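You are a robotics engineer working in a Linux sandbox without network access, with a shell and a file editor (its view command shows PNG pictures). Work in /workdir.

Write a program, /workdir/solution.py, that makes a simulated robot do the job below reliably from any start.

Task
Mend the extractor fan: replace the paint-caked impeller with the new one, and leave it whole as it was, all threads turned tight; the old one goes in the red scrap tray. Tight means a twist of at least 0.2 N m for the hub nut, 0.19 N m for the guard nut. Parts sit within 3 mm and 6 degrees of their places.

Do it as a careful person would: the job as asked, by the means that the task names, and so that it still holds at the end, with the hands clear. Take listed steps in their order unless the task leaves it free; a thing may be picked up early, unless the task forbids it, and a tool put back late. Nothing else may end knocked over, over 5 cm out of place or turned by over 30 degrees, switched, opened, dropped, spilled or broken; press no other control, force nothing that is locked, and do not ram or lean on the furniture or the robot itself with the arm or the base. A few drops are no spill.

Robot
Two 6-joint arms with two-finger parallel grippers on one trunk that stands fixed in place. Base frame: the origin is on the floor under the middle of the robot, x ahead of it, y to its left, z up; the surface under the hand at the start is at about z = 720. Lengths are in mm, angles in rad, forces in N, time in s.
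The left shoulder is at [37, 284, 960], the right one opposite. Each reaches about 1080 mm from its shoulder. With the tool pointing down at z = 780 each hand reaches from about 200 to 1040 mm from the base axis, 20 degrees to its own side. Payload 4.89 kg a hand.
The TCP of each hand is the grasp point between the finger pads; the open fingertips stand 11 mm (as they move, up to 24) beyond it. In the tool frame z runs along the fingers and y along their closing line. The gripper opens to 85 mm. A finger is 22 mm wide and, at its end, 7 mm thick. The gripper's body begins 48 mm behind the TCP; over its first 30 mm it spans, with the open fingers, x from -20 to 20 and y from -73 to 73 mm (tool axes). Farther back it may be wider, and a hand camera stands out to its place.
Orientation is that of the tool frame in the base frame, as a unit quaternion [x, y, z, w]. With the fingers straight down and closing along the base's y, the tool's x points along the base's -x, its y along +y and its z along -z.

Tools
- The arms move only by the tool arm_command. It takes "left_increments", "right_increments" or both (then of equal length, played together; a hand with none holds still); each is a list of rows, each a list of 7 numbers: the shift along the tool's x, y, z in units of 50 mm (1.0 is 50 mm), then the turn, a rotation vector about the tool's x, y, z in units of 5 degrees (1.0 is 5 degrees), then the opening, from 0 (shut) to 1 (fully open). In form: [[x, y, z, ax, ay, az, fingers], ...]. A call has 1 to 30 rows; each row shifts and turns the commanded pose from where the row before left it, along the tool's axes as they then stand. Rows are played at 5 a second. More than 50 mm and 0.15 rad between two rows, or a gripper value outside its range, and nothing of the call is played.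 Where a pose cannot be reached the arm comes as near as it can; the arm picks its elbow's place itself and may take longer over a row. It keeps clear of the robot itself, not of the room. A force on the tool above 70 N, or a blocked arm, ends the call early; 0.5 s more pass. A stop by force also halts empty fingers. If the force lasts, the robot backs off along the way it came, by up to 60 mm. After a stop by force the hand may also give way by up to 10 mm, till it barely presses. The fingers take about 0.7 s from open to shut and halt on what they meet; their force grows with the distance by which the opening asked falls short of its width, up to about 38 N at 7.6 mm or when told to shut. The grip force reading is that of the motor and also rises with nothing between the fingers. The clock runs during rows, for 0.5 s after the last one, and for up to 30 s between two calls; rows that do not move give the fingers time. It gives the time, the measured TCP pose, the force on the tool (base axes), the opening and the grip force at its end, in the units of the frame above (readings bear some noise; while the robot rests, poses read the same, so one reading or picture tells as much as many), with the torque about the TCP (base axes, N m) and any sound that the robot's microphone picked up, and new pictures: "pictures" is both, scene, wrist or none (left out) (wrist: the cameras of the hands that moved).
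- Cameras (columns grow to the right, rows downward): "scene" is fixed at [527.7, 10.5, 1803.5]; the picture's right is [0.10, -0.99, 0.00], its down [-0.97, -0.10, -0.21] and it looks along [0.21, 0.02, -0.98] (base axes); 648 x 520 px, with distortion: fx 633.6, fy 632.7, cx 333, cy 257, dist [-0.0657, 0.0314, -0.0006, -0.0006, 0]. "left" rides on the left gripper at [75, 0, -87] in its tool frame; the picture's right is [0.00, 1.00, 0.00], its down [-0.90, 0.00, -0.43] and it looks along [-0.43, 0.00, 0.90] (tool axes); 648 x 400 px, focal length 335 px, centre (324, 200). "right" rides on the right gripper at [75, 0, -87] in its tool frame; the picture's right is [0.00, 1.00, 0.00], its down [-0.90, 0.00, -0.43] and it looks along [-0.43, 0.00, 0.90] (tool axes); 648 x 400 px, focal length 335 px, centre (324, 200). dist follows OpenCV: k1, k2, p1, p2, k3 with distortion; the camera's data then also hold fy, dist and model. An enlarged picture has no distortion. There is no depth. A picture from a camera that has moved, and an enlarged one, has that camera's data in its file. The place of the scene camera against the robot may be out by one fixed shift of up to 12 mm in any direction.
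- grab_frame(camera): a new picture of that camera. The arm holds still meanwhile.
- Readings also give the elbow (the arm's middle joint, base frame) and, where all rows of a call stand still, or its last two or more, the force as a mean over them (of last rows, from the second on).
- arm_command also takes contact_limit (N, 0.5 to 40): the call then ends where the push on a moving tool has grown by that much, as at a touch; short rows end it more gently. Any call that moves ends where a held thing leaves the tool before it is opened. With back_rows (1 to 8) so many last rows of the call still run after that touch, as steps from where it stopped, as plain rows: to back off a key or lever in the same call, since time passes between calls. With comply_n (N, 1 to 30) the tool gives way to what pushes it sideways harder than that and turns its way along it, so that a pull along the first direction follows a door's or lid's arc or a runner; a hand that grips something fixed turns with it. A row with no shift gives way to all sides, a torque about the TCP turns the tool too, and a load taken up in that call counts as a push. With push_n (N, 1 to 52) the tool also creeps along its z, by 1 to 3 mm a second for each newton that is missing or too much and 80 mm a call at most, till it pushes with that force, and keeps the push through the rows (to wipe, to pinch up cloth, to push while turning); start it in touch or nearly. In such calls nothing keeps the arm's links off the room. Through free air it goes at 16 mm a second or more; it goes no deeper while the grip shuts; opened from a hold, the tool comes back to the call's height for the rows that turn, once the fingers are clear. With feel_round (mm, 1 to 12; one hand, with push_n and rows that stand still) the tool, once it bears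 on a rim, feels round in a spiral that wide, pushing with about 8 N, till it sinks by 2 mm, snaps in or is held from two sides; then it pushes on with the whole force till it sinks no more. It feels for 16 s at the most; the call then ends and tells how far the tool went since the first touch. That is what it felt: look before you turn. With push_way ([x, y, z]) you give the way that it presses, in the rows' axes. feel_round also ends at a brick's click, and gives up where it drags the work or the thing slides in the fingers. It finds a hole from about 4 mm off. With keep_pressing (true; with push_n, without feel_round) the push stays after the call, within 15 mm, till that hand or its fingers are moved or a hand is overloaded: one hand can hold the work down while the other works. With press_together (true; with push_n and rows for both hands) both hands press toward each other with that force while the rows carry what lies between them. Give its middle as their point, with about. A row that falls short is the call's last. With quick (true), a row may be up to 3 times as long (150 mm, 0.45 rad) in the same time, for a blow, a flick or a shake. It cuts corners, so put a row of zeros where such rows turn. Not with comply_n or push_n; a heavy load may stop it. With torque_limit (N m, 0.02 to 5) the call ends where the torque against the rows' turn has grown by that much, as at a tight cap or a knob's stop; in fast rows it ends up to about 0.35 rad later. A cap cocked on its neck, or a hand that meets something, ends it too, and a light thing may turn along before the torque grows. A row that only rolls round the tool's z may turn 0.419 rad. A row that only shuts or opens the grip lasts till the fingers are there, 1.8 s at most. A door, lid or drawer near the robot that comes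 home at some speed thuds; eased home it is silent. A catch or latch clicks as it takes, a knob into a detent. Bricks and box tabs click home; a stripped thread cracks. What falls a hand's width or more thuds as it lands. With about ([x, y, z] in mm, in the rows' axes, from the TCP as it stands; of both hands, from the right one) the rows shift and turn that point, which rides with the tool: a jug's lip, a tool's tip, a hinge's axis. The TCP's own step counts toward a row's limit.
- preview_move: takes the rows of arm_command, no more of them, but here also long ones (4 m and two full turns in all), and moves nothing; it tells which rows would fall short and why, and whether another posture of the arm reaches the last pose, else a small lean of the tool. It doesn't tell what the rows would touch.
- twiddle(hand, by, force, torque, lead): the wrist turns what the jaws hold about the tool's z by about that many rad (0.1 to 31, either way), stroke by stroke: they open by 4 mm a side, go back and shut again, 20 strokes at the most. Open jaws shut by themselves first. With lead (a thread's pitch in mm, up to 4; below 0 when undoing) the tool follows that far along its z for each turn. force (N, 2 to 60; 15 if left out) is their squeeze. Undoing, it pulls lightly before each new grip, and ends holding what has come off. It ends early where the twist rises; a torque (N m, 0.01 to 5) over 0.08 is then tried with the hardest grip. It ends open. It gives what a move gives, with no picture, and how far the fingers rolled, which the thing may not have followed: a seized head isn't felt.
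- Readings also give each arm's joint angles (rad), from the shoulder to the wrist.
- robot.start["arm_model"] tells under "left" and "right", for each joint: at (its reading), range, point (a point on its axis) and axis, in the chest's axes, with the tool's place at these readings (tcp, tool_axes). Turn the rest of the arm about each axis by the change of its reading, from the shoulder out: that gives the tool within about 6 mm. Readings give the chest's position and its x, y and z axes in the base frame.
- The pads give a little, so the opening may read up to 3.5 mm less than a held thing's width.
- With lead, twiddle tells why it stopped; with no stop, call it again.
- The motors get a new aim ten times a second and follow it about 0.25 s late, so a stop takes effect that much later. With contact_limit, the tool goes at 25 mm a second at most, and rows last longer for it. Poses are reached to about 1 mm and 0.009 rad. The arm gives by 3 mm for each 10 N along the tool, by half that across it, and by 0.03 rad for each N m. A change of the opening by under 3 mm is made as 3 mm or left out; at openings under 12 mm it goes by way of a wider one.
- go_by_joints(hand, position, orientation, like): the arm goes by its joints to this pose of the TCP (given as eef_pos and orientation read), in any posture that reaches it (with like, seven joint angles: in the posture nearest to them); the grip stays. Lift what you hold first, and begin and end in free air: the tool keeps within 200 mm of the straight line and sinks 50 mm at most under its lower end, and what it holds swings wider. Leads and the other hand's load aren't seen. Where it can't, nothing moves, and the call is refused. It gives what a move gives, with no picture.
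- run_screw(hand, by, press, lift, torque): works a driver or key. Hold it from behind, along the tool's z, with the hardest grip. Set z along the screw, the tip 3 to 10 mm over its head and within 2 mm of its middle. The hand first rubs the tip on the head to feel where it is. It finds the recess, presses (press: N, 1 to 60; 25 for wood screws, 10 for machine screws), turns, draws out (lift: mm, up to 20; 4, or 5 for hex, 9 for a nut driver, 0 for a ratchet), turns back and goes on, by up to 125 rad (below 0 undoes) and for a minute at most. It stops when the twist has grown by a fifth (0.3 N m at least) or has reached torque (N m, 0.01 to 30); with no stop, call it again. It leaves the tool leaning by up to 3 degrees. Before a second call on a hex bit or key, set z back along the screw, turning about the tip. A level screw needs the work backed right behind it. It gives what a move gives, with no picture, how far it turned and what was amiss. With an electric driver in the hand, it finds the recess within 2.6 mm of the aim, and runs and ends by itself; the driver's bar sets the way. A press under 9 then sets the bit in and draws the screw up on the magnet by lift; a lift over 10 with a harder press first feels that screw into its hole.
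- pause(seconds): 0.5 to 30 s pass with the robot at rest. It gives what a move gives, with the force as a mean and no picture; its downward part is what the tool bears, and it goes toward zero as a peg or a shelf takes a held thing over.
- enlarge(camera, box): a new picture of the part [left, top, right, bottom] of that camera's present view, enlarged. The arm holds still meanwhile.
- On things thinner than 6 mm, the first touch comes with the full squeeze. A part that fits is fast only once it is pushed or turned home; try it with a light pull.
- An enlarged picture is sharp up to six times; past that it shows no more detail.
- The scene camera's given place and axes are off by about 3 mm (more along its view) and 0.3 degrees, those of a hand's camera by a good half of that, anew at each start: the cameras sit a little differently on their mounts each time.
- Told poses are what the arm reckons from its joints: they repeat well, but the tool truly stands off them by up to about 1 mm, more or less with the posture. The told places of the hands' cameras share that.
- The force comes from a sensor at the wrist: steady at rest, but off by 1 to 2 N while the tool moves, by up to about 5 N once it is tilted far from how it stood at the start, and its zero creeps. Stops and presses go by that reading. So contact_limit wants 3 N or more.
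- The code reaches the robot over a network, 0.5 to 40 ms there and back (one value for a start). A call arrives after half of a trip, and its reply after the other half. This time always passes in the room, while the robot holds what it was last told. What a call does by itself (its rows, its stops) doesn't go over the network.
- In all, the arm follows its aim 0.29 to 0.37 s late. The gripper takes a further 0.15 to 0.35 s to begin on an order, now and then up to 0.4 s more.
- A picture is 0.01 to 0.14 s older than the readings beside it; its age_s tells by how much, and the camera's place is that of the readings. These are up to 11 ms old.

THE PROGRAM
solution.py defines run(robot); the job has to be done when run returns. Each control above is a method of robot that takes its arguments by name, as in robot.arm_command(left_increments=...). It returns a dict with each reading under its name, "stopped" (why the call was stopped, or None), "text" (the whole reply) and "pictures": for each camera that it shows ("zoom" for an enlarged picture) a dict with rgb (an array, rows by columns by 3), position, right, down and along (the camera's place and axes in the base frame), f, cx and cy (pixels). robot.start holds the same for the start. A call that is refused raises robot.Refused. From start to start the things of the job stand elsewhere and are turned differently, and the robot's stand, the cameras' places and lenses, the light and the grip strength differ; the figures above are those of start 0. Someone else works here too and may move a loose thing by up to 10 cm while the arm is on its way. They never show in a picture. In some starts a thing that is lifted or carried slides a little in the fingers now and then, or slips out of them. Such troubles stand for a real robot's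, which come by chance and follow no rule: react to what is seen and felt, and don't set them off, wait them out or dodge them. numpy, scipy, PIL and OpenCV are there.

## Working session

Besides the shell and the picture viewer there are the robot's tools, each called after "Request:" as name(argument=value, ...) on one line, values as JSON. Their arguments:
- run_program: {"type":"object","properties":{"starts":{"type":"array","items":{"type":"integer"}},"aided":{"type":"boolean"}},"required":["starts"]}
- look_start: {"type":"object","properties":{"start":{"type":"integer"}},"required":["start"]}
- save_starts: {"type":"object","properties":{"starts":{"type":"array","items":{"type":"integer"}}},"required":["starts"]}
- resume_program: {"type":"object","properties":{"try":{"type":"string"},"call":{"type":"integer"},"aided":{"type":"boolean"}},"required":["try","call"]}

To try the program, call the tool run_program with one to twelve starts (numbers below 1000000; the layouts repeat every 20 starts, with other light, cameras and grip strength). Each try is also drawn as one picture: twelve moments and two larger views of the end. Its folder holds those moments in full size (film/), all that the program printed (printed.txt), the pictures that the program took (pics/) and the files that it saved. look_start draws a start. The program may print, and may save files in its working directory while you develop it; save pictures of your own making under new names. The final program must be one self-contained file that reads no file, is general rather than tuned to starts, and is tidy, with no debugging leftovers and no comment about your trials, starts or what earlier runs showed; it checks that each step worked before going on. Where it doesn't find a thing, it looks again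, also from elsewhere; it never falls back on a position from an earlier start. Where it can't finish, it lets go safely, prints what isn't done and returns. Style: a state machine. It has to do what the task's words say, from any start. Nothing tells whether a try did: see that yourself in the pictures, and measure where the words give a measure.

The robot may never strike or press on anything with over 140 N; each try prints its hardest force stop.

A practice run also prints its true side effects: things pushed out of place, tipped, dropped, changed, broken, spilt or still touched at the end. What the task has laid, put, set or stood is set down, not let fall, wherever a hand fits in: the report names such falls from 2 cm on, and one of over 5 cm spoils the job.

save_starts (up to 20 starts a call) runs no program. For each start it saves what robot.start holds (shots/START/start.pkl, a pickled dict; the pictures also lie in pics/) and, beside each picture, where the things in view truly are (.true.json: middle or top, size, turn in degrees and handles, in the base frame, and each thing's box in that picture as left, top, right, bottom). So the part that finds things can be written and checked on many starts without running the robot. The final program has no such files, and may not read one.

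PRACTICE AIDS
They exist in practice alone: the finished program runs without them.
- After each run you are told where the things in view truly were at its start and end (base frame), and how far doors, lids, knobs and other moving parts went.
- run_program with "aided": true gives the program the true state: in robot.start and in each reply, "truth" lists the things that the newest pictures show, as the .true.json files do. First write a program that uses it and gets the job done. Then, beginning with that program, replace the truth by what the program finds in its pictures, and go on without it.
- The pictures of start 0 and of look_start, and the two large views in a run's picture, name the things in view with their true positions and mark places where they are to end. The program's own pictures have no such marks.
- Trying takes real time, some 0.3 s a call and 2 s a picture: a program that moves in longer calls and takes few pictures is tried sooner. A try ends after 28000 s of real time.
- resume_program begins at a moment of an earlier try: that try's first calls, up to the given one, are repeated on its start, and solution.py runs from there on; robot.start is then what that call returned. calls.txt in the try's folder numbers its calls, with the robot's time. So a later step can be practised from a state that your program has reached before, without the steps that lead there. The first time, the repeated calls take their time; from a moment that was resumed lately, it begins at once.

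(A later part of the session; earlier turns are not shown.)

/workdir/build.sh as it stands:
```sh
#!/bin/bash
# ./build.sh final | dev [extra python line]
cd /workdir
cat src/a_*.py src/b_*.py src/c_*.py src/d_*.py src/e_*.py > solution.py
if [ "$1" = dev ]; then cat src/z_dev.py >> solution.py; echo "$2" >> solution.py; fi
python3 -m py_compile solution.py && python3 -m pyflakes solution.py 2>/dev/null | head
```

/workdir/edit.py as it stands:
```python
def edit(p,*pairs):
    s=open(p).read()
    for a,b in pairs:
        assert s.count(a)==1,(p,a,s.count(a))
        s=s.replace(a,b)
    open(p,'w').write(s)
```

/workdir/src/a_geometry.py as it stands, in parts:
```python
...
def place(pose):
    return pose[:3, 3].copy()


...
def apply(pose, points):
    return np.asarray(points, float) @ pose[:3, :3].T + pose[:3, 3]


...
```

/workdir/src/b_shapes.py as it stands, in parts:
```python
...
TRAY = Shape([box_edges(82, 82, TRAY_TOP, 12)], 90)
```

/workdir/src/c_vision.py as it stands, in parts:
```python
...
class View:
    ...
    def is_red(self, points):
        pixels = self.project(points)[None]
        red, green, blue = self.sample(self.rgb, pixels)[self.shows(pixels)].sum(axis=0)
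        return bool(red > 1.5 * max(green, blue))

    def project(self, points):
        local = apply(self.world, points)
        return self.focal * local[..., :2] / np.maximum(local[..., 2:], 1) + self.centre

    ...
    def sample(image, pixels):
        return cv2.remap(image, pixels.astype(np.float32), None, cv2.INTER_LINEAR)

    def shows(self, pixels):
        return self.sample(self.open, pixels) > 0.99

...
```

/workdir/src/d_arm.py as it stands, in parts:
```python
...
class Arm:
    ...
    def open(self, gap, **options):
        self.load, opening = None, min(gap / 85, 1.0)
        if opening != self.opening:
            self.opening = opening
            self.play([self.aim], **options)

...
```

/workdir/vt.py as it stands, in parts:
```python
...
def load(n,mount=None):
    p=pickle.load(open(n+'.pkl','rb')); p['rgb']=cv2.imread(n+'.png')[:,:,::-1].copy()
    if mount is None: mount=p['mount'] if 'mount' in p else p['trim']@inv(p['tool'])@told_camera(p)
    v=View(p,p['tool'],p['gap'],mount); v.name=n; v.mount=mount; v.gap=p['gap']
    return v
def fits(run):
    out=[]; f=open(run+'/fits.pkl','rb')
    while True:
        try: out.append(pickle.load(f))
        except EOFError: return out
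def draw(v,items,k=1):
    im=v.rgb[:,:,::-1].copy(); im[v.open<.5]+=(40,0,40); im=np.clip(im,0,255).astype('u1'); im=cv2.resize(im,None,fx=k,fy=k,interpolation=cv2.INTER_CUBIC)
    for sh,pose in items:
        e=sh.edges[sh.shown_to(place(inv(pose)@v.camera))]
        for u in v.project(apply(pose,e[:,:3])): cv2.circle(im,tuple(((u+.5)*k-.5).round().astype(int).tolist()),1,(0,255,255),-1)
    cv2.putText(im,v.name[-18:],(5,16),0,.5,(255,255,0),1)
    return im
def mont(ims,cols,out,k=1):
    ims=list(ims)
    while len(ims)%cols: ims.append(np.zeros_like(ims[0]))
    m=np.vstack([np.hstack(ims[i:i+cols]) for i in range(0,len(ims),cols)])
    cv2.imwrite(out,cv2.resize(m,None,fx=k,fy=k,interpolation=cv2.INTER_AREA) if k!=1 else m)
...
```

```bash
cd /workdir; python3 - <<'E'
from vt import *
ims=[]
for run in sorted(glob.glob('runs/027_start*')+glob.glob('runs/030_start*')):
    F=[f for f in fits(run) if f['shape']=='TRAY' and f['share']>.75 and abs(f['pose'][0,3]-880)<60 and f['pose'][1,3]>80]
    f=F[0]; v=load(run+'/v/%03d'%f['views'][0])
    pts=apply(f['pose'],TRAY.edges[:,:3]*[.85,.85,1]); px=v.project(pts)[None]
    c=v.sample(v.rgb,px)[v.shows(px)].mean(0)
    print(run,c,'ratio %.2f'%(c[0]/max(c[1:])),'img median',np.median(v.rgb.reshape(-1,3),0), 'p90',np.percentile(v.rgb.reshape(-1,3),90,axis=0))
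    ims.append(draw(v,[(TRAY,f['pose'])]))
mont(ims,6,'my/trays.png',.5)
v=load('runs/030_start88/v/037'); cv2.imwrite('my/tray88.png',draw(v,[],2))
E
```

```text
runs/027_start55 [125.99  32.16  38.05] ratio 3.31 img median [101. 109.  93.] p90 [166. 156. 146.]
runs/027_start56 [126.27  34.11  40.38] ratio 3.13 img median [ 98. 111.  94.] p90 [164. 161. 151.]
runs/027_start57 [133.38  38.    46.95] ratio 2.84 img median [109. 126. 113.] p90 [189. 193. 188.]
runs/027_start58 [117.49  30.41  37.49] ratio 3.13 img median [89. 99. 87.] p90 [154. 148. 142.]
runs/027_start59 [111.55  30.5   40.45] ratio 2.76 img median [ 86. 103.  96.] p90 [150. 153. 156.]
runs/027_start60 [126.59  33.3   40.27] ratio 3.14 img median [ 94. 106.  91.] p90 [165. 161. 152.]
runs/027_start61 [110.09  30.23  40.58] ratio 2.71 img median [ 90. 109. 102.] p90 [157. 164. 168.]
runs/027_start62 [136.14  37.97  48.67] ratio 2.80 img median [110. 128. 116.] p90 [188. 190. 189.]
runs/027_start63 [130.46  34.76  43.2 ] ratio 3.02 img median [100. 115. 102.] p90 [171. 169. 164.]
runs/027_start64 [128.78  35.59  44.51] ratio 2.89 img median [ 94. 113. 100.] p90 [170. 172. 167.]
runs/027_start65 [109.67  28.89  35.78] ratio 3.06 img median [87. 99. 86.] p90 [144. 143. 137.]
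runs/027_start66 [140.33  38.43  47.27] ratio 2.97 img median [110. 126. 110.] p90 [185. 184. 177.]
runs/030_start79 [148.39  42.03  51.59] ratio 2.88 img median [119. 140. 122.] p90 [191. 193. 187.]
runs/030_start80 [159.54  43.84  54.4 ] ratio 2.93 img median [123. 140. 124.] p90 [209. 203. 198.]
runs/030_start81 [120.28  33.53  43.22] ratio 2.78 img median [ 97. 117. 106.] p90 [164. 168. 168.]
runs/030_start82 [117.88  32.83  41.08] ratio 2.87 img median [ 95. 113.  99.] p90 [158. 163. 158.]
runs/030_start83 [138.1   37.99  49.53] ratio 2.79 img median [109. 126. 116.] p90 [187. 187. 189.]
runs/030_start84 [134.33  37.29  46.43] ratio 2.89 img median [101. 118. 104.] p90 [171. 172. 167.]
runs/030_start85 [149.87  41.56  52.41] ratio 2.86 img median [110. 127. 115.] p90 [193. 189. 187.]
runs/030_start86 [127.75  35.63  45.11] ratio 2.83 img median [ 96. 112. 101.] p90 [162. 164. 162.]
runs/030_start87 [136.47  42.82  51.01] ratio 2.68 img median [113. 113. 100.] p90 [181. 181. 175.]
runs/030_start88 [94.31 41.77 68.36] ratio 1.38 img median [ 74. 134. 154.] p90 [129. 200. 249.]
runs/030_start89 [115.49  30.93  39.94] ratio 2.89 img median [ 90. 107.  97.] p90 [155. 158. 157.]
runs/030_start90 [122.66  34.91  46.04] ratio 2.66 img median [ 93. 112. 105.] p90 [160. 166. 169.]
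```

View /workdir/my/trays.png

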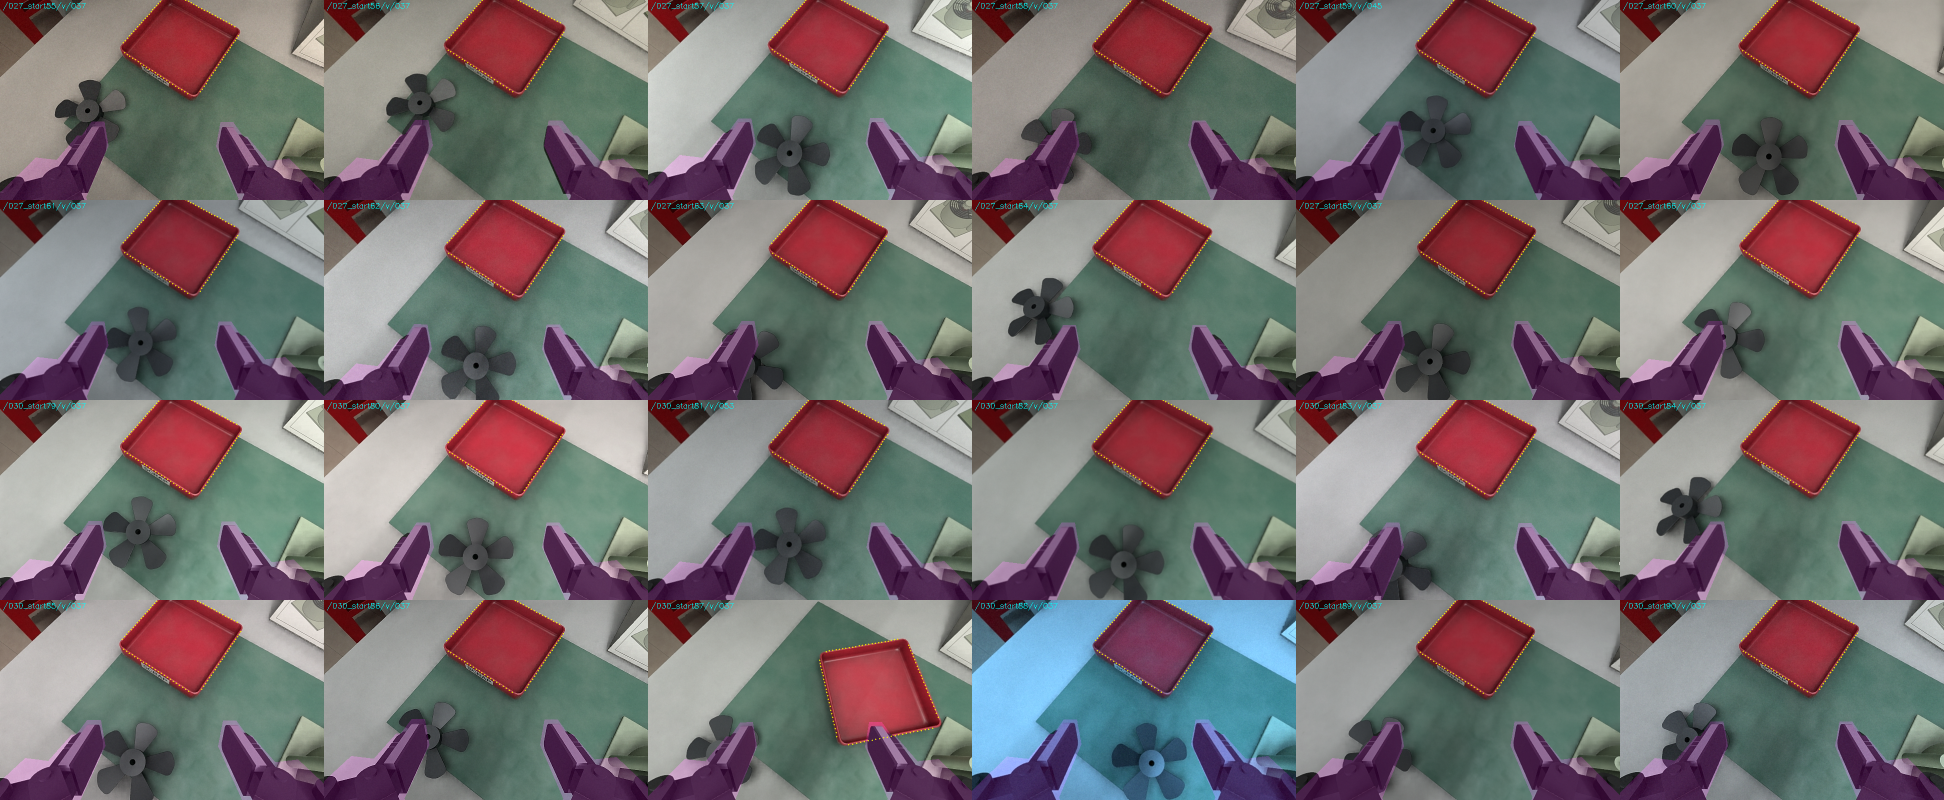

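Request:
save_starts(starts=[88,200,201,202,203,204,205,206,207,208,209,210,211,212,213,214,215,216,217,218])

```text
shots/88: start.pkl, pics/000_scene.true.json, pics/000_right.true.json, pics/000_left.true.json
shots/200: start.pkl, pics/000_scene.true.json, pics/000_right.true.json, pics/000_left.true.json
shots/201: start.pkl, pics/000_scene.true.json, pics/000_right.true.json, pics/000_left.true.json
shots/202: start.pkl, pics/000_scene.true.json, pics/000_right.true.json, pics/000_left.true.json
shots/203: start.pkl, pics/000_scene.true.json, pics/000_right.true.json, pics/000_left.true.json
shots/204: start.pkl, pics/000_scene.true.json, pics/000_right.true.json, pics/000_left.true.json
shots/205: start.pkl, pics/000_scene.true.json, pics/000_right.true.json, pics/000_left.true.json
shots/206: start.pkl, pics/000_scene.true.json, pics/000_right.true.json, pics/000_left.true.json
shots/207: start.pkl, pics/000_scene.true.json, pics/000_right.true.json, pics/000_left.true.json
shots/208: start.pkl, pics/000_scene.true.json, pics/000_right.true.json, pics/000_left.true.json
shots/209: start.pkl, pics/000_scene.true.json, pics/000_right.true.json, pics/000_left.true.json
shots/210: start.pkl, pics/000_scene.true.json, pics/000_right.true.json, pics/000_left.true.json
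shots/211: start.pkl, pics/000_scene.true.json, pics/000_right.true.json, pics/000_left.true.json
shots/212: start.pkl, pics/000_scene.true.json, pics/000_right.true.json, pics/000_left.true.json
shots/213: start.pkl, pics/000_scene.true.json, pics/000_right.true.json, pics/000_left.true.json
shots/214: start.pkl, pics/000_scene.true.json, pics/000_right.true.json, pics/000_left.true.json
shots/215: start.pkl, pics/000_scene.true.json, pics/000_right.true.json, pics/000_left.true.json
shots/216: start.pkl, pics/000_scene.true.json, pics/000_right.true.json, pics/000_left.true.json
shots/217: start.pkl, pics/000_scene.true.json, pics/000_right.true.json, pics/000_left.true.json
shots/218: start.pkl, pics/000_scene.true.json, pics/000_right.true.json, pics/000_left.true.json
```

Request:
save_starts(starts=[219,220,221,222,223,224,225,226,227,228,229,230,231,232,233,234,235,236,237,238])

```text
shots/219: start.pkl, pics/000_scene.true.json, pics/000_right.true.json, pics/000_left.true.json
shots/220: start.pkl, pics/000_scene.true.json, pics/000_right.true.json, pics/000_left.true.json
shots/221: start.pkl, pics/000_scene.true.json, pics/000_right.true.json, pics/000_left.true.json
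shots/222: start.pkl, pics/000_scene.true.json, pics/000_right.true.json, pics/000_left.true.json
shots/223: start.pkl, pics/000_scene.true.json, pics/000_right.true.json, pics/000_left.true.json
shots/224: start.pkl, pics/000_scene.true.json, pics/000_right.true.json, pics/000_left.true.json
shots/225: start.pkl, pics/000_scene.true.json, pics/000_right.true.json, pics/000_left.true.json
shots/226: start.pkl, pics/000_scene.true.json, pics/000_right.true.json, pics/000_left.true.json
shots/227: start.pkl, pics/000_scene.true.json, pics/000_right.true.json, pics/000_left.true.json
shots/228: start.pkl, pics/000_scene.true.json, pics/000_right.true.json, pics/000_left.true.json
shots/229: start.pkl, pics/000_scene.true.json, pics/000_right.true.json, pics/000_left.true.json
shots/230: start.pkl, pics/000_scene.true.json, pics/000_right.true.json, pics/000_left.true.json
shots/231: start.pkl, pics/000_scene.true.json, pics/000_right.true.json, pics/000_left.true.json
shots/232: start.pkl, pics/000_scene.true.json, pics/000_right.true.json, pics/000_left.true.json
shots/233: start.pkl, pics/000_scene.true.json, pics/000_right.true.json, pics/000_left.true.json
shots/234: start.pkl, pics/000_scene.true.json, pics/000_right.true.json, pics/000_left.true.json
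shots/235: start.pkl, pics/000_scene.true.json, pics/000_right.true.json, pics/000_left.true.json
shots/236: start.pkl, pics/000_scene.true.json, pics/000_right.true.json, pics/000_left.true.json
shots/237: start.pkl, pics/000_scene.true.json, pics/000_right.true.json, pics/000_left.true.json
shots/238: start.pkl, pics/000_scene.true.json, pics/000_right.true.json, pics/000_left.true.json
```

Request:
save_starts(starts=[239,240,241,242,243,244,245,246,247,248,249,250,251,252,253,254,255,256,257,258])

```text
shots/239: start.pkl, pics/000_scene.true.json, pics/000_right.true.json, pics/000_left.true.json
shots/240: start.pkl, pics/000_scene.true.json, pics/000_right.true.json, pics/000_left.true.json
shots/241: start.pkl, pics/000_scene.true.json, pics/000_right.true.json, pics/000_left.true.json
shots/242: start.pkl, pics/000_scene.true.json, pics/000_right.true.json, pics/000_left.true.json
shots/243: start.pkl, pics/000_scene.true.json, pics/000_right.true.json, pics/000_left.true.json
shots/244: start.pkl, pics/000_scene.true.json, pics/000_right.true.json, pics/000_left.true.json
shots/245: start.pkl, pics/000_scene.true.json, pics/000_right.true.json, pics/000_left.true.json
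shots/246: start.pkl, pics/000_scene.true.json, pics/000_right.true.json, pics/000_left.true.json
shots/247: start.pkl, pics/000_scene.true.json, pics/000_right.true.json, pics/000_left.true.json
shots/248: start.pkl, pics/000_scene.true.json, pics/000_right.true.json, pics/000_left.true.json
shots/249: start.pkl, pics/000_scene.true.json, pics/000_right.true.json, pics/000_left.true.json
shots/250: start.pkl, pics/000_scene.true.json, pics/000_right.true.json, pics/000_left.true.json
shots/251: start.pkl, pics/000_scene.true.json, pics/000_right.true.json, pics/000_left.true.json
shots/252: start.pkl, pics/000_scene.true.json, pics/000_right.true.json, pics/000_left.true.json
shots/253: start.pkl, pics/000_scene.true.json, pics/000_right.true.json, pics/000_left.true.json
shots/254: start.pkl, pics/000_scene.true.json, pics/000_right.true.json, pics/000_left.true.json
shots/255: start.pkl, pics/000_scene.true.json, pics/000_right.true.json, pics/000_left.true.json
shots/256: start.pkl, pics/000_scene.true.json, pics/000_right.true.json, pics/000_left.true.json
shots/257: start.pkl, pics/000_scene.true.json, pics/000_right.true.json, pics/000_left.true.json
shots/258: start.pkl, pics/000_scene.true.json, pics/000_right.true.json, pics/000_left.true.json
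```

Request:
save_starts(starts=[259,260,261,262,263,264,265,266,267,268,269,270,271,272,273,274,275,276,277,278])

```text
shots/259: start.pkl, pics/000_scene.true.json, pics/000_right.true.json, pics/000_left.true.json
shots/260: start.pkl, pics/000_scene.true.json, pics/000_right.true.json, pics/000_left.true.json
shots/261: start.pkl, pics/000_scene.true.json, pics/000_right.true.json, pics/000_left.true.json
shots/262: start.pkl, pics/000_scene.true.json, pics/000_right.true.json, pics/000_left.true.json
shots/263: start.pkl, pics/000_scene.true.json, pics/000_right.true.json, pics/000_left.true.json
shots/264: start.pkl, pics/000_scene.true.json, pics/000_right.true.json, pics/000_left.true.json
shots/265: start.pkl, pics/000_scene.true.json, pics/000_right.true.json, pics/000_left.true.json
shots/266: start.pkl, pics/000_scene.true.json, pics/000_right.true.json, pics/000_left.true.json
shots/267: start.pkl, pics/000_scene.true.json, pics/000_right.true.json, pics/000_left.true.json
shots/268: start.pkl, pics/000_scene.true.json, pics/000_right.true.json, pics/000_left.true.json
shots/269: start.pkl, pics/000_scene.true.json, pics/000_right.true.json, pics/000_left.true.json
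shots/270: start.pkl, pics/000_scene.true.json, pics/000_right.true.json, pics/000_left.true.json
shots/271: start.pkl, pics/000_scene.true.json, pics/000_right.true.json, pics/000_left.true.json
shots/272: start.pkl, pics/000_scene.true.json, pics/000_right.true.json, pics/000_left.true.json
shots/273: start.pkl, pics/000_scene.true.json, pics/000_right.true.json, pics/000_left.true.json
shots/274: start.pkl, pics/000_scene.true.json, pics/000_right.true.json, pics/000_left.true.json
shots/275: start.pkl, pics/000_scene.true.json, pics/000_right.true.json, pics/000_left.true.json
shots/276: start.pkl, pics/000_scene.true.json, pics/000_right.true.json, pics/000_left.true.json
shots/277: start.pkl, pics/000_scene.true.json, pics/000_right.true.json, pics/000_left.true.json
shots/278: start.pkl, pics/000_scene.true.json, pics/000_right.true.json, pics/000_left.true.json
```

Request:
save_starts(starts=[279,280,281,282,283,284,285,286,287,288,289,290,291,292,293,294,295,296,297,298])

```text
shots/279: start.pkl, pics/000_scene.true.json, pics/000_right.true.json, pics/000_left.true.json
shots/280: start.pkl, pics/000_scene.true.json, pics/000_right.true.json, pics/000_left.true.json
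shots/281: start.pkl, pics/000_scene.true.json, pics/000_right.true.json, pics/000_left.true.json
shots/282: start.pkl, pics/000_scene.true.json, pics/000_right.true.json, pics/000_left.true.json
shots/283: start.pkl, pics/000_scene.true.json, pics/000_right.true.json, pics/000_left.true.json
shots/284: start.pkl, pics/000_scene.true.json, pics/000_right.true.json, pics/000_left.true.json
shots/285: start.pkl, pics/000_scene.true.json, pics/000_right.true.json, pics/000_left.true.json
shots/286: start.pkl, pics/000_scene.true.json, pics/000_right.true.json, pics/000_left.true.json
shots/287: start.pkl, pics/000_scene.true.json, pics/000_right.true.json, pics/000_left.true.json
shots/288: start.pkl, pics/000_scene.true.json, pics/000_right.true.json, pics/000_left.true.json
shots/289: start.pkl, pics/000_scene.true.json, pics/000_right.true.json, pics/000_left.true.json
shots/290: start.pkl, pics/000_scene.true.json, pics/000_right.true.json, pics/000_left.true.json
shots/291: start.pkl, pics/000_scene.true.json, pics/000_right.true.json, pics/000_left.true.json
shots/292: start.pkl, pics/000_scene.true.json, pics/000_right.true.json, pics/000_left.true.json
shots/293: start.pkl, pics/000_scene.true.json, pics/000_right.true.json, pics/000_left.true.json
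shots/294: start.pkl, pics/000_scene.true.json, pics/000_right.true.json, pics/000_left.true.json
shots/295: start.pkl, pics/000_scene.true.json, pics/000_right.true.json, pics/000_left.true.json
shots/296: start.pkl, pics/000_scene.true.json, pics/000_right.true.json, pics/000_left.true.json
shots/297: start.pkl, pics/000_scene.true.json, pics/000_right.true.json, pics/000_left.true.json
shots/298: start.pkl, pics/000_scene.true.json, pics/000_right.true.json, pics/000_left.true.json
```

```bash
cd /workdir; cat > survey.py <<'E'
import pickle,glob,cv2,numpy as np,sys
np.set_printoptions(suppress=True,precision=2,linewidth=200)
S=sorted(int(p.split('/')[1]) for p in glob.glob('shots/*/start.pkl'))
S=[s for s in S if s==88 or s>=int(sys.argv[1])]
rows=[]
for cam in ('left','right'):
    ims=[]
    for s in S:
        p=pickle.load(open(f'shots/{s}/start.pkl','rb'))['pictures'][cam]; rgb=np.asarray(p['rgb'])
        g=rgb.astype('f4').mean(2); noise=np.median(np.abs(g-cv2.blur(g,(3,3))))*1.48
        w=np.percentile(rgb.reshape(-1,3),90,axis=0)
        sharp=np.percentile(np.hypot(cv2.Sobel(g,-1,1,0),cv2.Sobel(g,-1,0,1)),99.8)/8/w.mean()
        rows.append((s,cam=='right',*w,noise,sharp,(rgb.max(2)>=254).mean(),p['f']))
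        im=cv2.resize(rgb[:,:,::-1],(194,120),interpolation=cv2.INTER_AREA).copy(); cv2.putText(im,str(s),(3,15),0,.5,(0,255,255),1); ims.append(im)
    while len(ims)%10: ims.append(ims[0]*0)
    cv2.imwrite(f'my/survey_{cam}.png',np.vstack([np.hstack(ims[i:i+10]) for i in range(0,len(ims),10)]))
R=np.array(rows)
for name,key in (('r/b',R[:,2]/R[:,4]),('g/rb',R[:,3]/np.sqrt(R[:,2]*R[:,4])),('bright',R[:,2:5].mean(1)),('noise',R[:,5]/R[:,2:5].mean(1)*100),('sharp',R[:,6]),('clip',R[:,7]),('f',R[:,8])):
    o=np.argsort(key); print(name,'median %.2f'%np.median(key)); 
    for part in (o[:7],o[-7:]): print('   ',' '.join('%d%s:%.2f'%(R[i,0],'LR'[int(R[i,1])],key[i]) for i in part))
E
python3 survey.py 200
```

```text
r/b median 1.03
    88L:0.63 262R:0.85 213L:0.90 248L:0.90 280R:0.91 233R:0.92 208R:0.92
    231R:1.19 228L:1.20 279R:1.20 210R:1.21 271R:1.22 204R:1.23 204L:1.26
g/rb median 1.01
    252R:0.98 212R:0.99 223R:0.99 280L:0.99 297L:0.99 256R:0.99 262L:0.99
    267L:1.04 288L:1.04 219R:1.05 251R:1.05 244R:1.05 270R:1.06 88L:1.22
bright median 208.33
    289R:143.33 244R:148.67 288L:149.67 251R:150.00 213L:155.33 206L:155.33 210R:161.67
    243R:251.00 237R:251.00 261L:251.67 223L:253.00 278R:254.33 229L:255.00 236R:255.00
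noise median 0.49
    236R:0.19 278R:0.22 258L:0.24 293R:0.25 282L:0.26 261L:0.26 214R:0.26
    279L:1.00 265L:1.00 270L:1.01 278L:1.03 218L:1.05 228R:1.13 244R:1.25
sharp median 0.32
    221R:0.18 237R:0.18 237L:0.19 259R:0.20 255L:0.21 205L:0.21 247L:0.22
    232R:0.46 204R:0.47 251R:0.48 264R:0.48 219R:0.49 259L:0.49 228R:0.50
clip median 0.00
    205L:0.00 206L:0.00 210L:0.00 208L:0.00 214L:0.00 213L:0.00 217L:0.00
    223L:0.15 261L:0.17 229L:0.18 88L:0.18 278R:0.19 243R:0.22 236R:0.27
f median 335.20
    88L:335.20 200L:335.20 201L:335.20 202L:335.20 203L:335.20 204L:335.20 205L:335.20
    292R:335.20 293R:335.20 294R:335.20 295R:335.20 296R:335.20 297R:335.20 298R:335.20
```

View /workdir/my/survey_left.png

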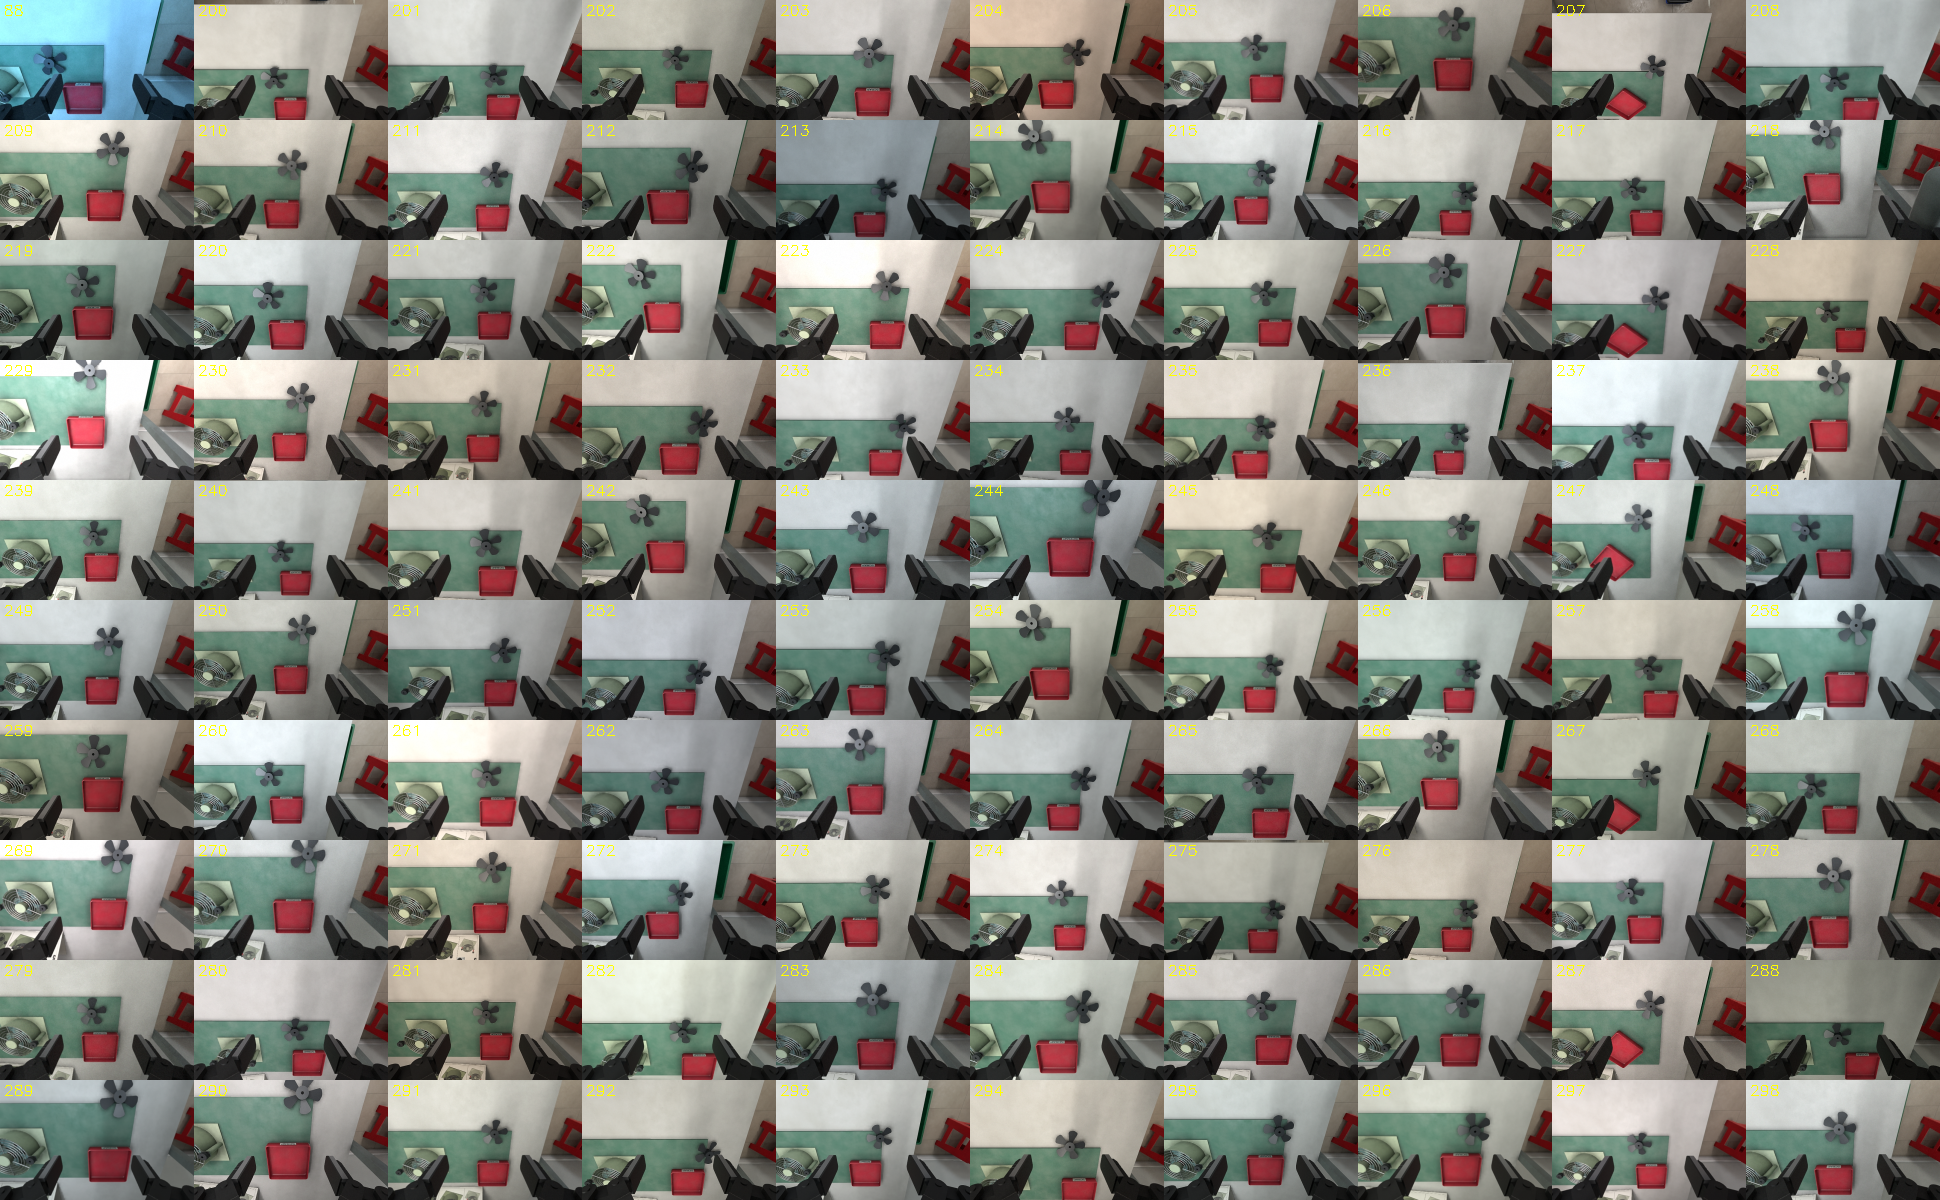

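View /workdir/my/survey_right.png

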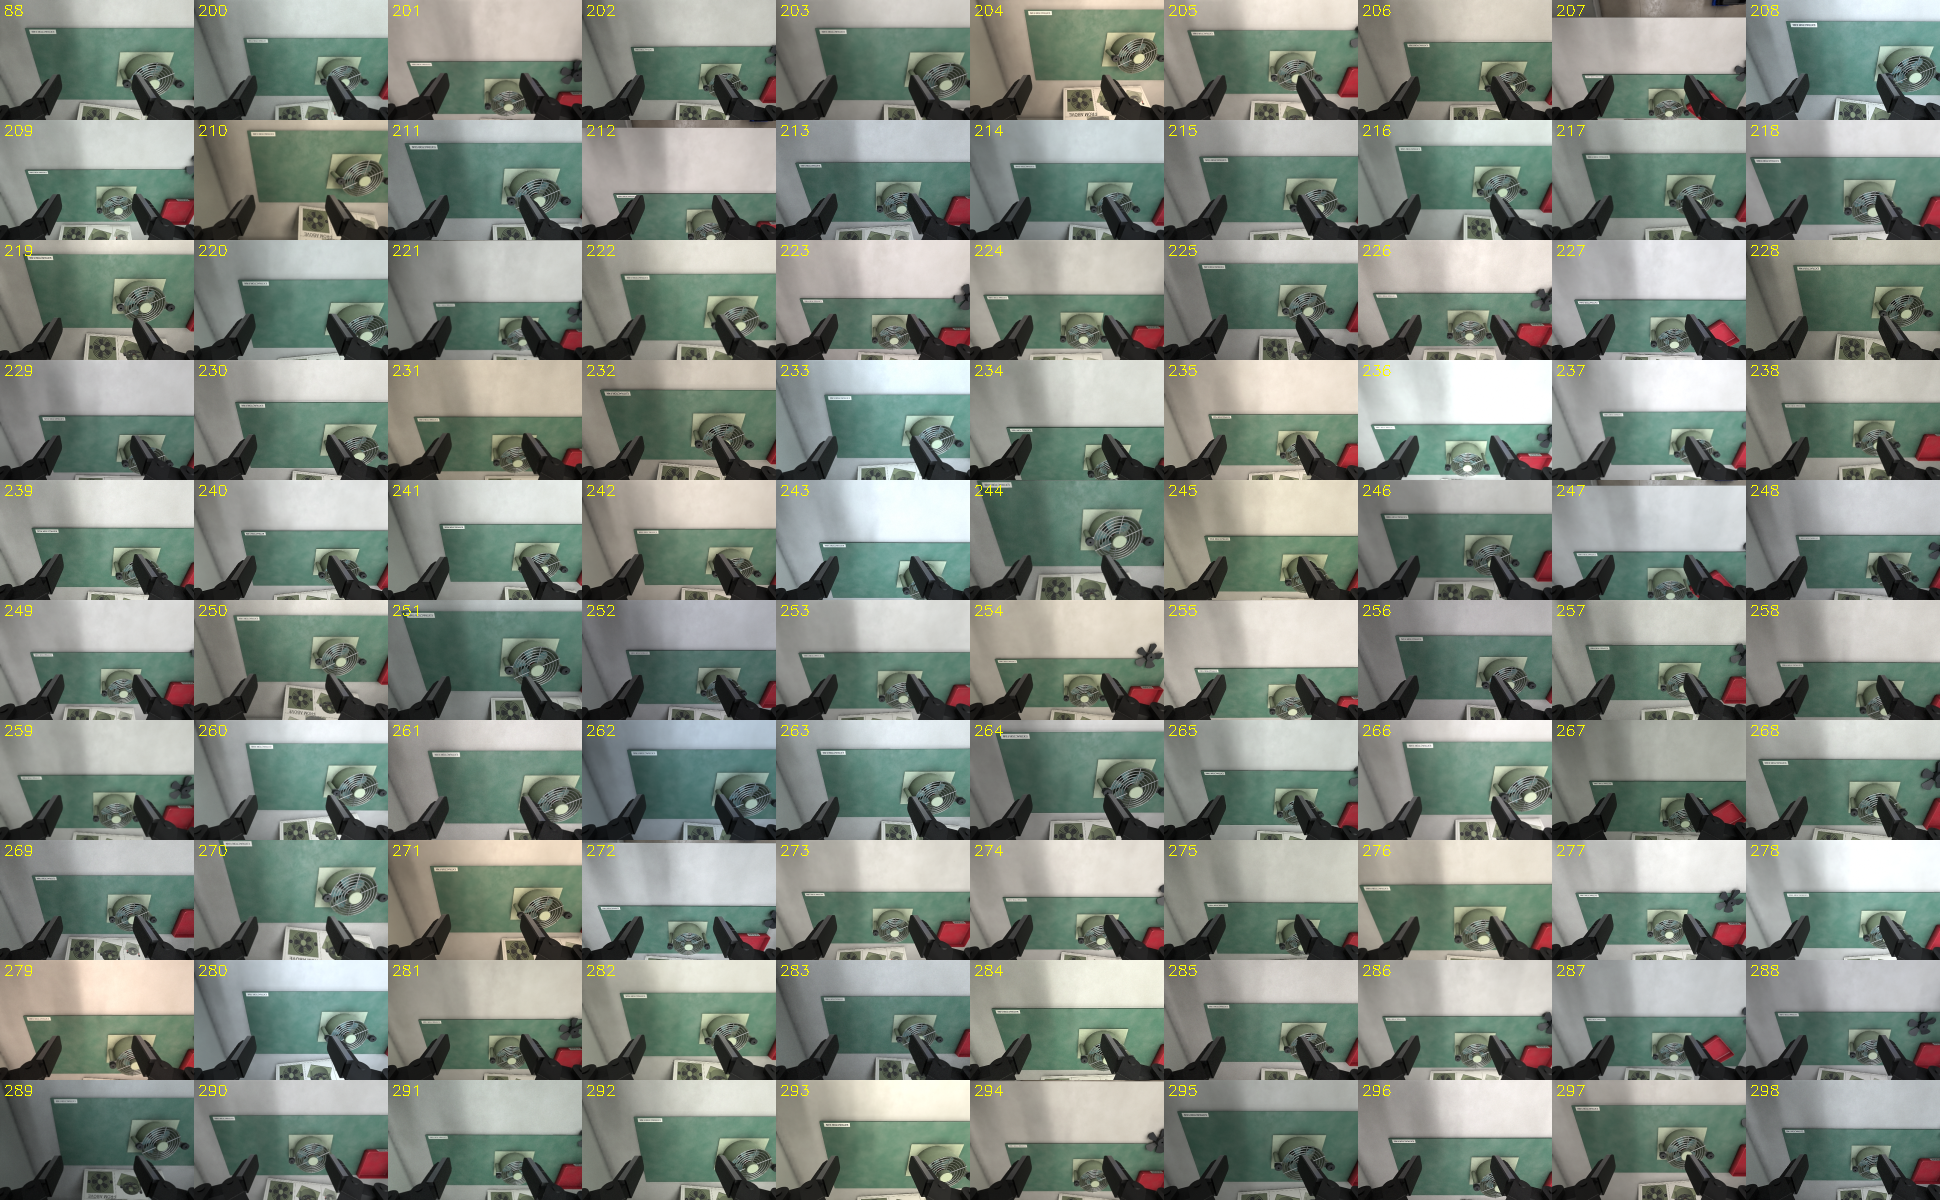

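```bash
cd /workdir; python3 - <<'E'
from vt import *
import collections
res=collections.defaultdict(list)
for run in sorted(glob.glob('runs/027_start*')+glob.glob('runs/030_start*')+glob.glob('runs/02[2-6]_start*')):
    if not os.path.exists(run+'/fits.pkl'): continue
    seen=set()
    for f in fits(run):
        if not f['who'].startswith('recognise') or f['share']<.6: continue
        try: sh=eval(f['shape'])
        except Exception: continue
        if not isinstance(sh,Shape): continue
        if not ('NUT' in f['shape'] or 'TRAY' in f['shape']): continue
        v=load(run+'/v/%03d'%f['views'][0])
        if f['open'] is not None: v.open=f['open'][0].astype('f4')
        pts=apply(f['pose'],sh.edges[:,:3]*[.85,.85,1]); px=v.project(pts)[None]
        c=v.sample(v.rgb,px)[v.shows(px)].mean(0)
        out=[]
        for w in (np.ones(3),v.rgb.mean((0,1)),np.percentile(v.rgb,85,axis=(0,1))):
            d=c/w; out.append(d[0]/max(d[1:]))
        key=(f['shape'],f['who'],tuple((place(f['pose'])[:2]/40).round()))
        if key in seen: continue
        seen.add(key)
        res[f['shape'],f['who']].append((*np.round(out,2),run[5:],round(f['share'],2)))
for k,v in res.items():
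    print(k); v.sort()
    for r in (v if len(v)<22 else v[:14]+v[-6:]): print('    ',*r)
E
```

```text
('TRAY', 'recognise<find')
     0.43 0.84 0.78 030_start88 0.61
     0.44 0.76 0.78 030_start88 0.67
     0.44 0.79 0.82 030_start88 0.64
     0.47 0.87 0.81 030_start88 0.7
     0.49 0.97 0.91 030_start88 0.72
     0.51 0.97 0.97 030_start88 0.69
     0.53 0.95 0.89 030_start88 0.73
     0.56 1.04 1.07 030_start88 0.63
     0.56 1.1 1.01 030_start88 0.62
     0.65 1.11 1.16 030_start88 0.69
     0.96 1.7 1.83 030_start88 0.64
     1.2 2.17 2.3 030_start88 0.67
     1.3 2.65 2.52 030_start88 0.95
     1.38 2.58 2.65 030_start88 0.99
     3.13 2.7 2.86 027_start56 0.97
     3.13 2.73 2.86 027_start58 0.95
     3.14 2.7 2.87 027_start60 1.0
     3.22 2.75 2.9 022_start46 1.0
     3.23 2.7 2.85 022_start49 0.91
     3.31 2.74 2.88 027_start55 1.0
('TRAY', 'recognise<scrap_old_impeller')
     3.24 3.12 3.34 022_start50 0.79
     3.34 3.31 3.55 027_start61 1.0
     3.36 3.04 3.28 030_start84 0.82
     3.38 3.26 3.49 022_start48 0.98
     3.4 3.28 3.53 027_start59 0.81
     3.41 3.35 3.6 030_start90 1.0
     3.47 3.24 3.51 030_start83 0.98
     3.52 3.1 3.32 030_start80 0.82
     3.56 3.31 3.58 022_start54 1.0
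     3.56 3.36 3.61 030_start81 0.98
     3.61 3.2 3.43 022_start52 1.0
     3.61 3.33 3.61 030_start82 1.0
     3.61 3.47 3.5 030_start87 1.0
     3.65 3.27 3.54 030_start85 1.0
     4.07 3.45 3.75 027_start58 1.0
     4.09 3.44 3.76 027_start56 1.0
     4.25 3.59 3.85 027_start60 1.0
     4.37 3.57 3.82 022_start49 0.98
     4.43 3.61 3.86 027_start55 1.0
     4.5 3.77 4.07 022_start46 1.0
('HUB_NUT[0]', 'recognise<find')
     1.96 1.95 1.86 023_start49 0.83
('GUARD_NUT[0]', 'recognise<find')
     0.95 1.0 0.92 027_start57 0.73
     0.96 0.94 0.94 027_start56 0.8
     0.96 0.96 0.94 027_start62 0.93
     0.96 0.98 0.95 027_start57 0.65
     0.97 0.95 0.94 027_start56 0.77
     2.0 1.96 1.89 025_start49 0.7
('GUARD_NUT[2]', 'recognise<find')
     0.93 0.94 0.91 025_start49 0.88
     0.93 0.95 0.92 025_start49 0.99
     0.96 0.96 0.95 027_start56 1.0
     0.98 0.97 0.96 025_start49 1.0
     2.03 1.98 1.91 025_start49 0.9
     2.75 2.62 2.59 025_start49 1.0
('HUB_NUT[2]', 'recognise<find')
     2.81 2.52 2.5 030_start81 0.9
     2.87 2.58 2.54 030_start81 0.95
```

```bash
cd /workdir; python3 - <<'E'
from edit import edit
edit('src/c_vision.py',
('''        pixels = self.project(points)[None]
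        red, green, blue = self.sample(self.rgb, pixels)[self.shows(pixels)].sum(axis=0)
''','''        """Judged against the picture's mean colour, which takes out the camera's cast."""
        pixels = self.project(points)[None]
        colour = self.sample(self.rgb, pixels)[self.shows(pixels)].sum(axis=0)
        red, green, blue = colour / self.rgb.mean(axis=(0, 1))
'''))
E
./build.sh dev
```

```text
(no output)
```

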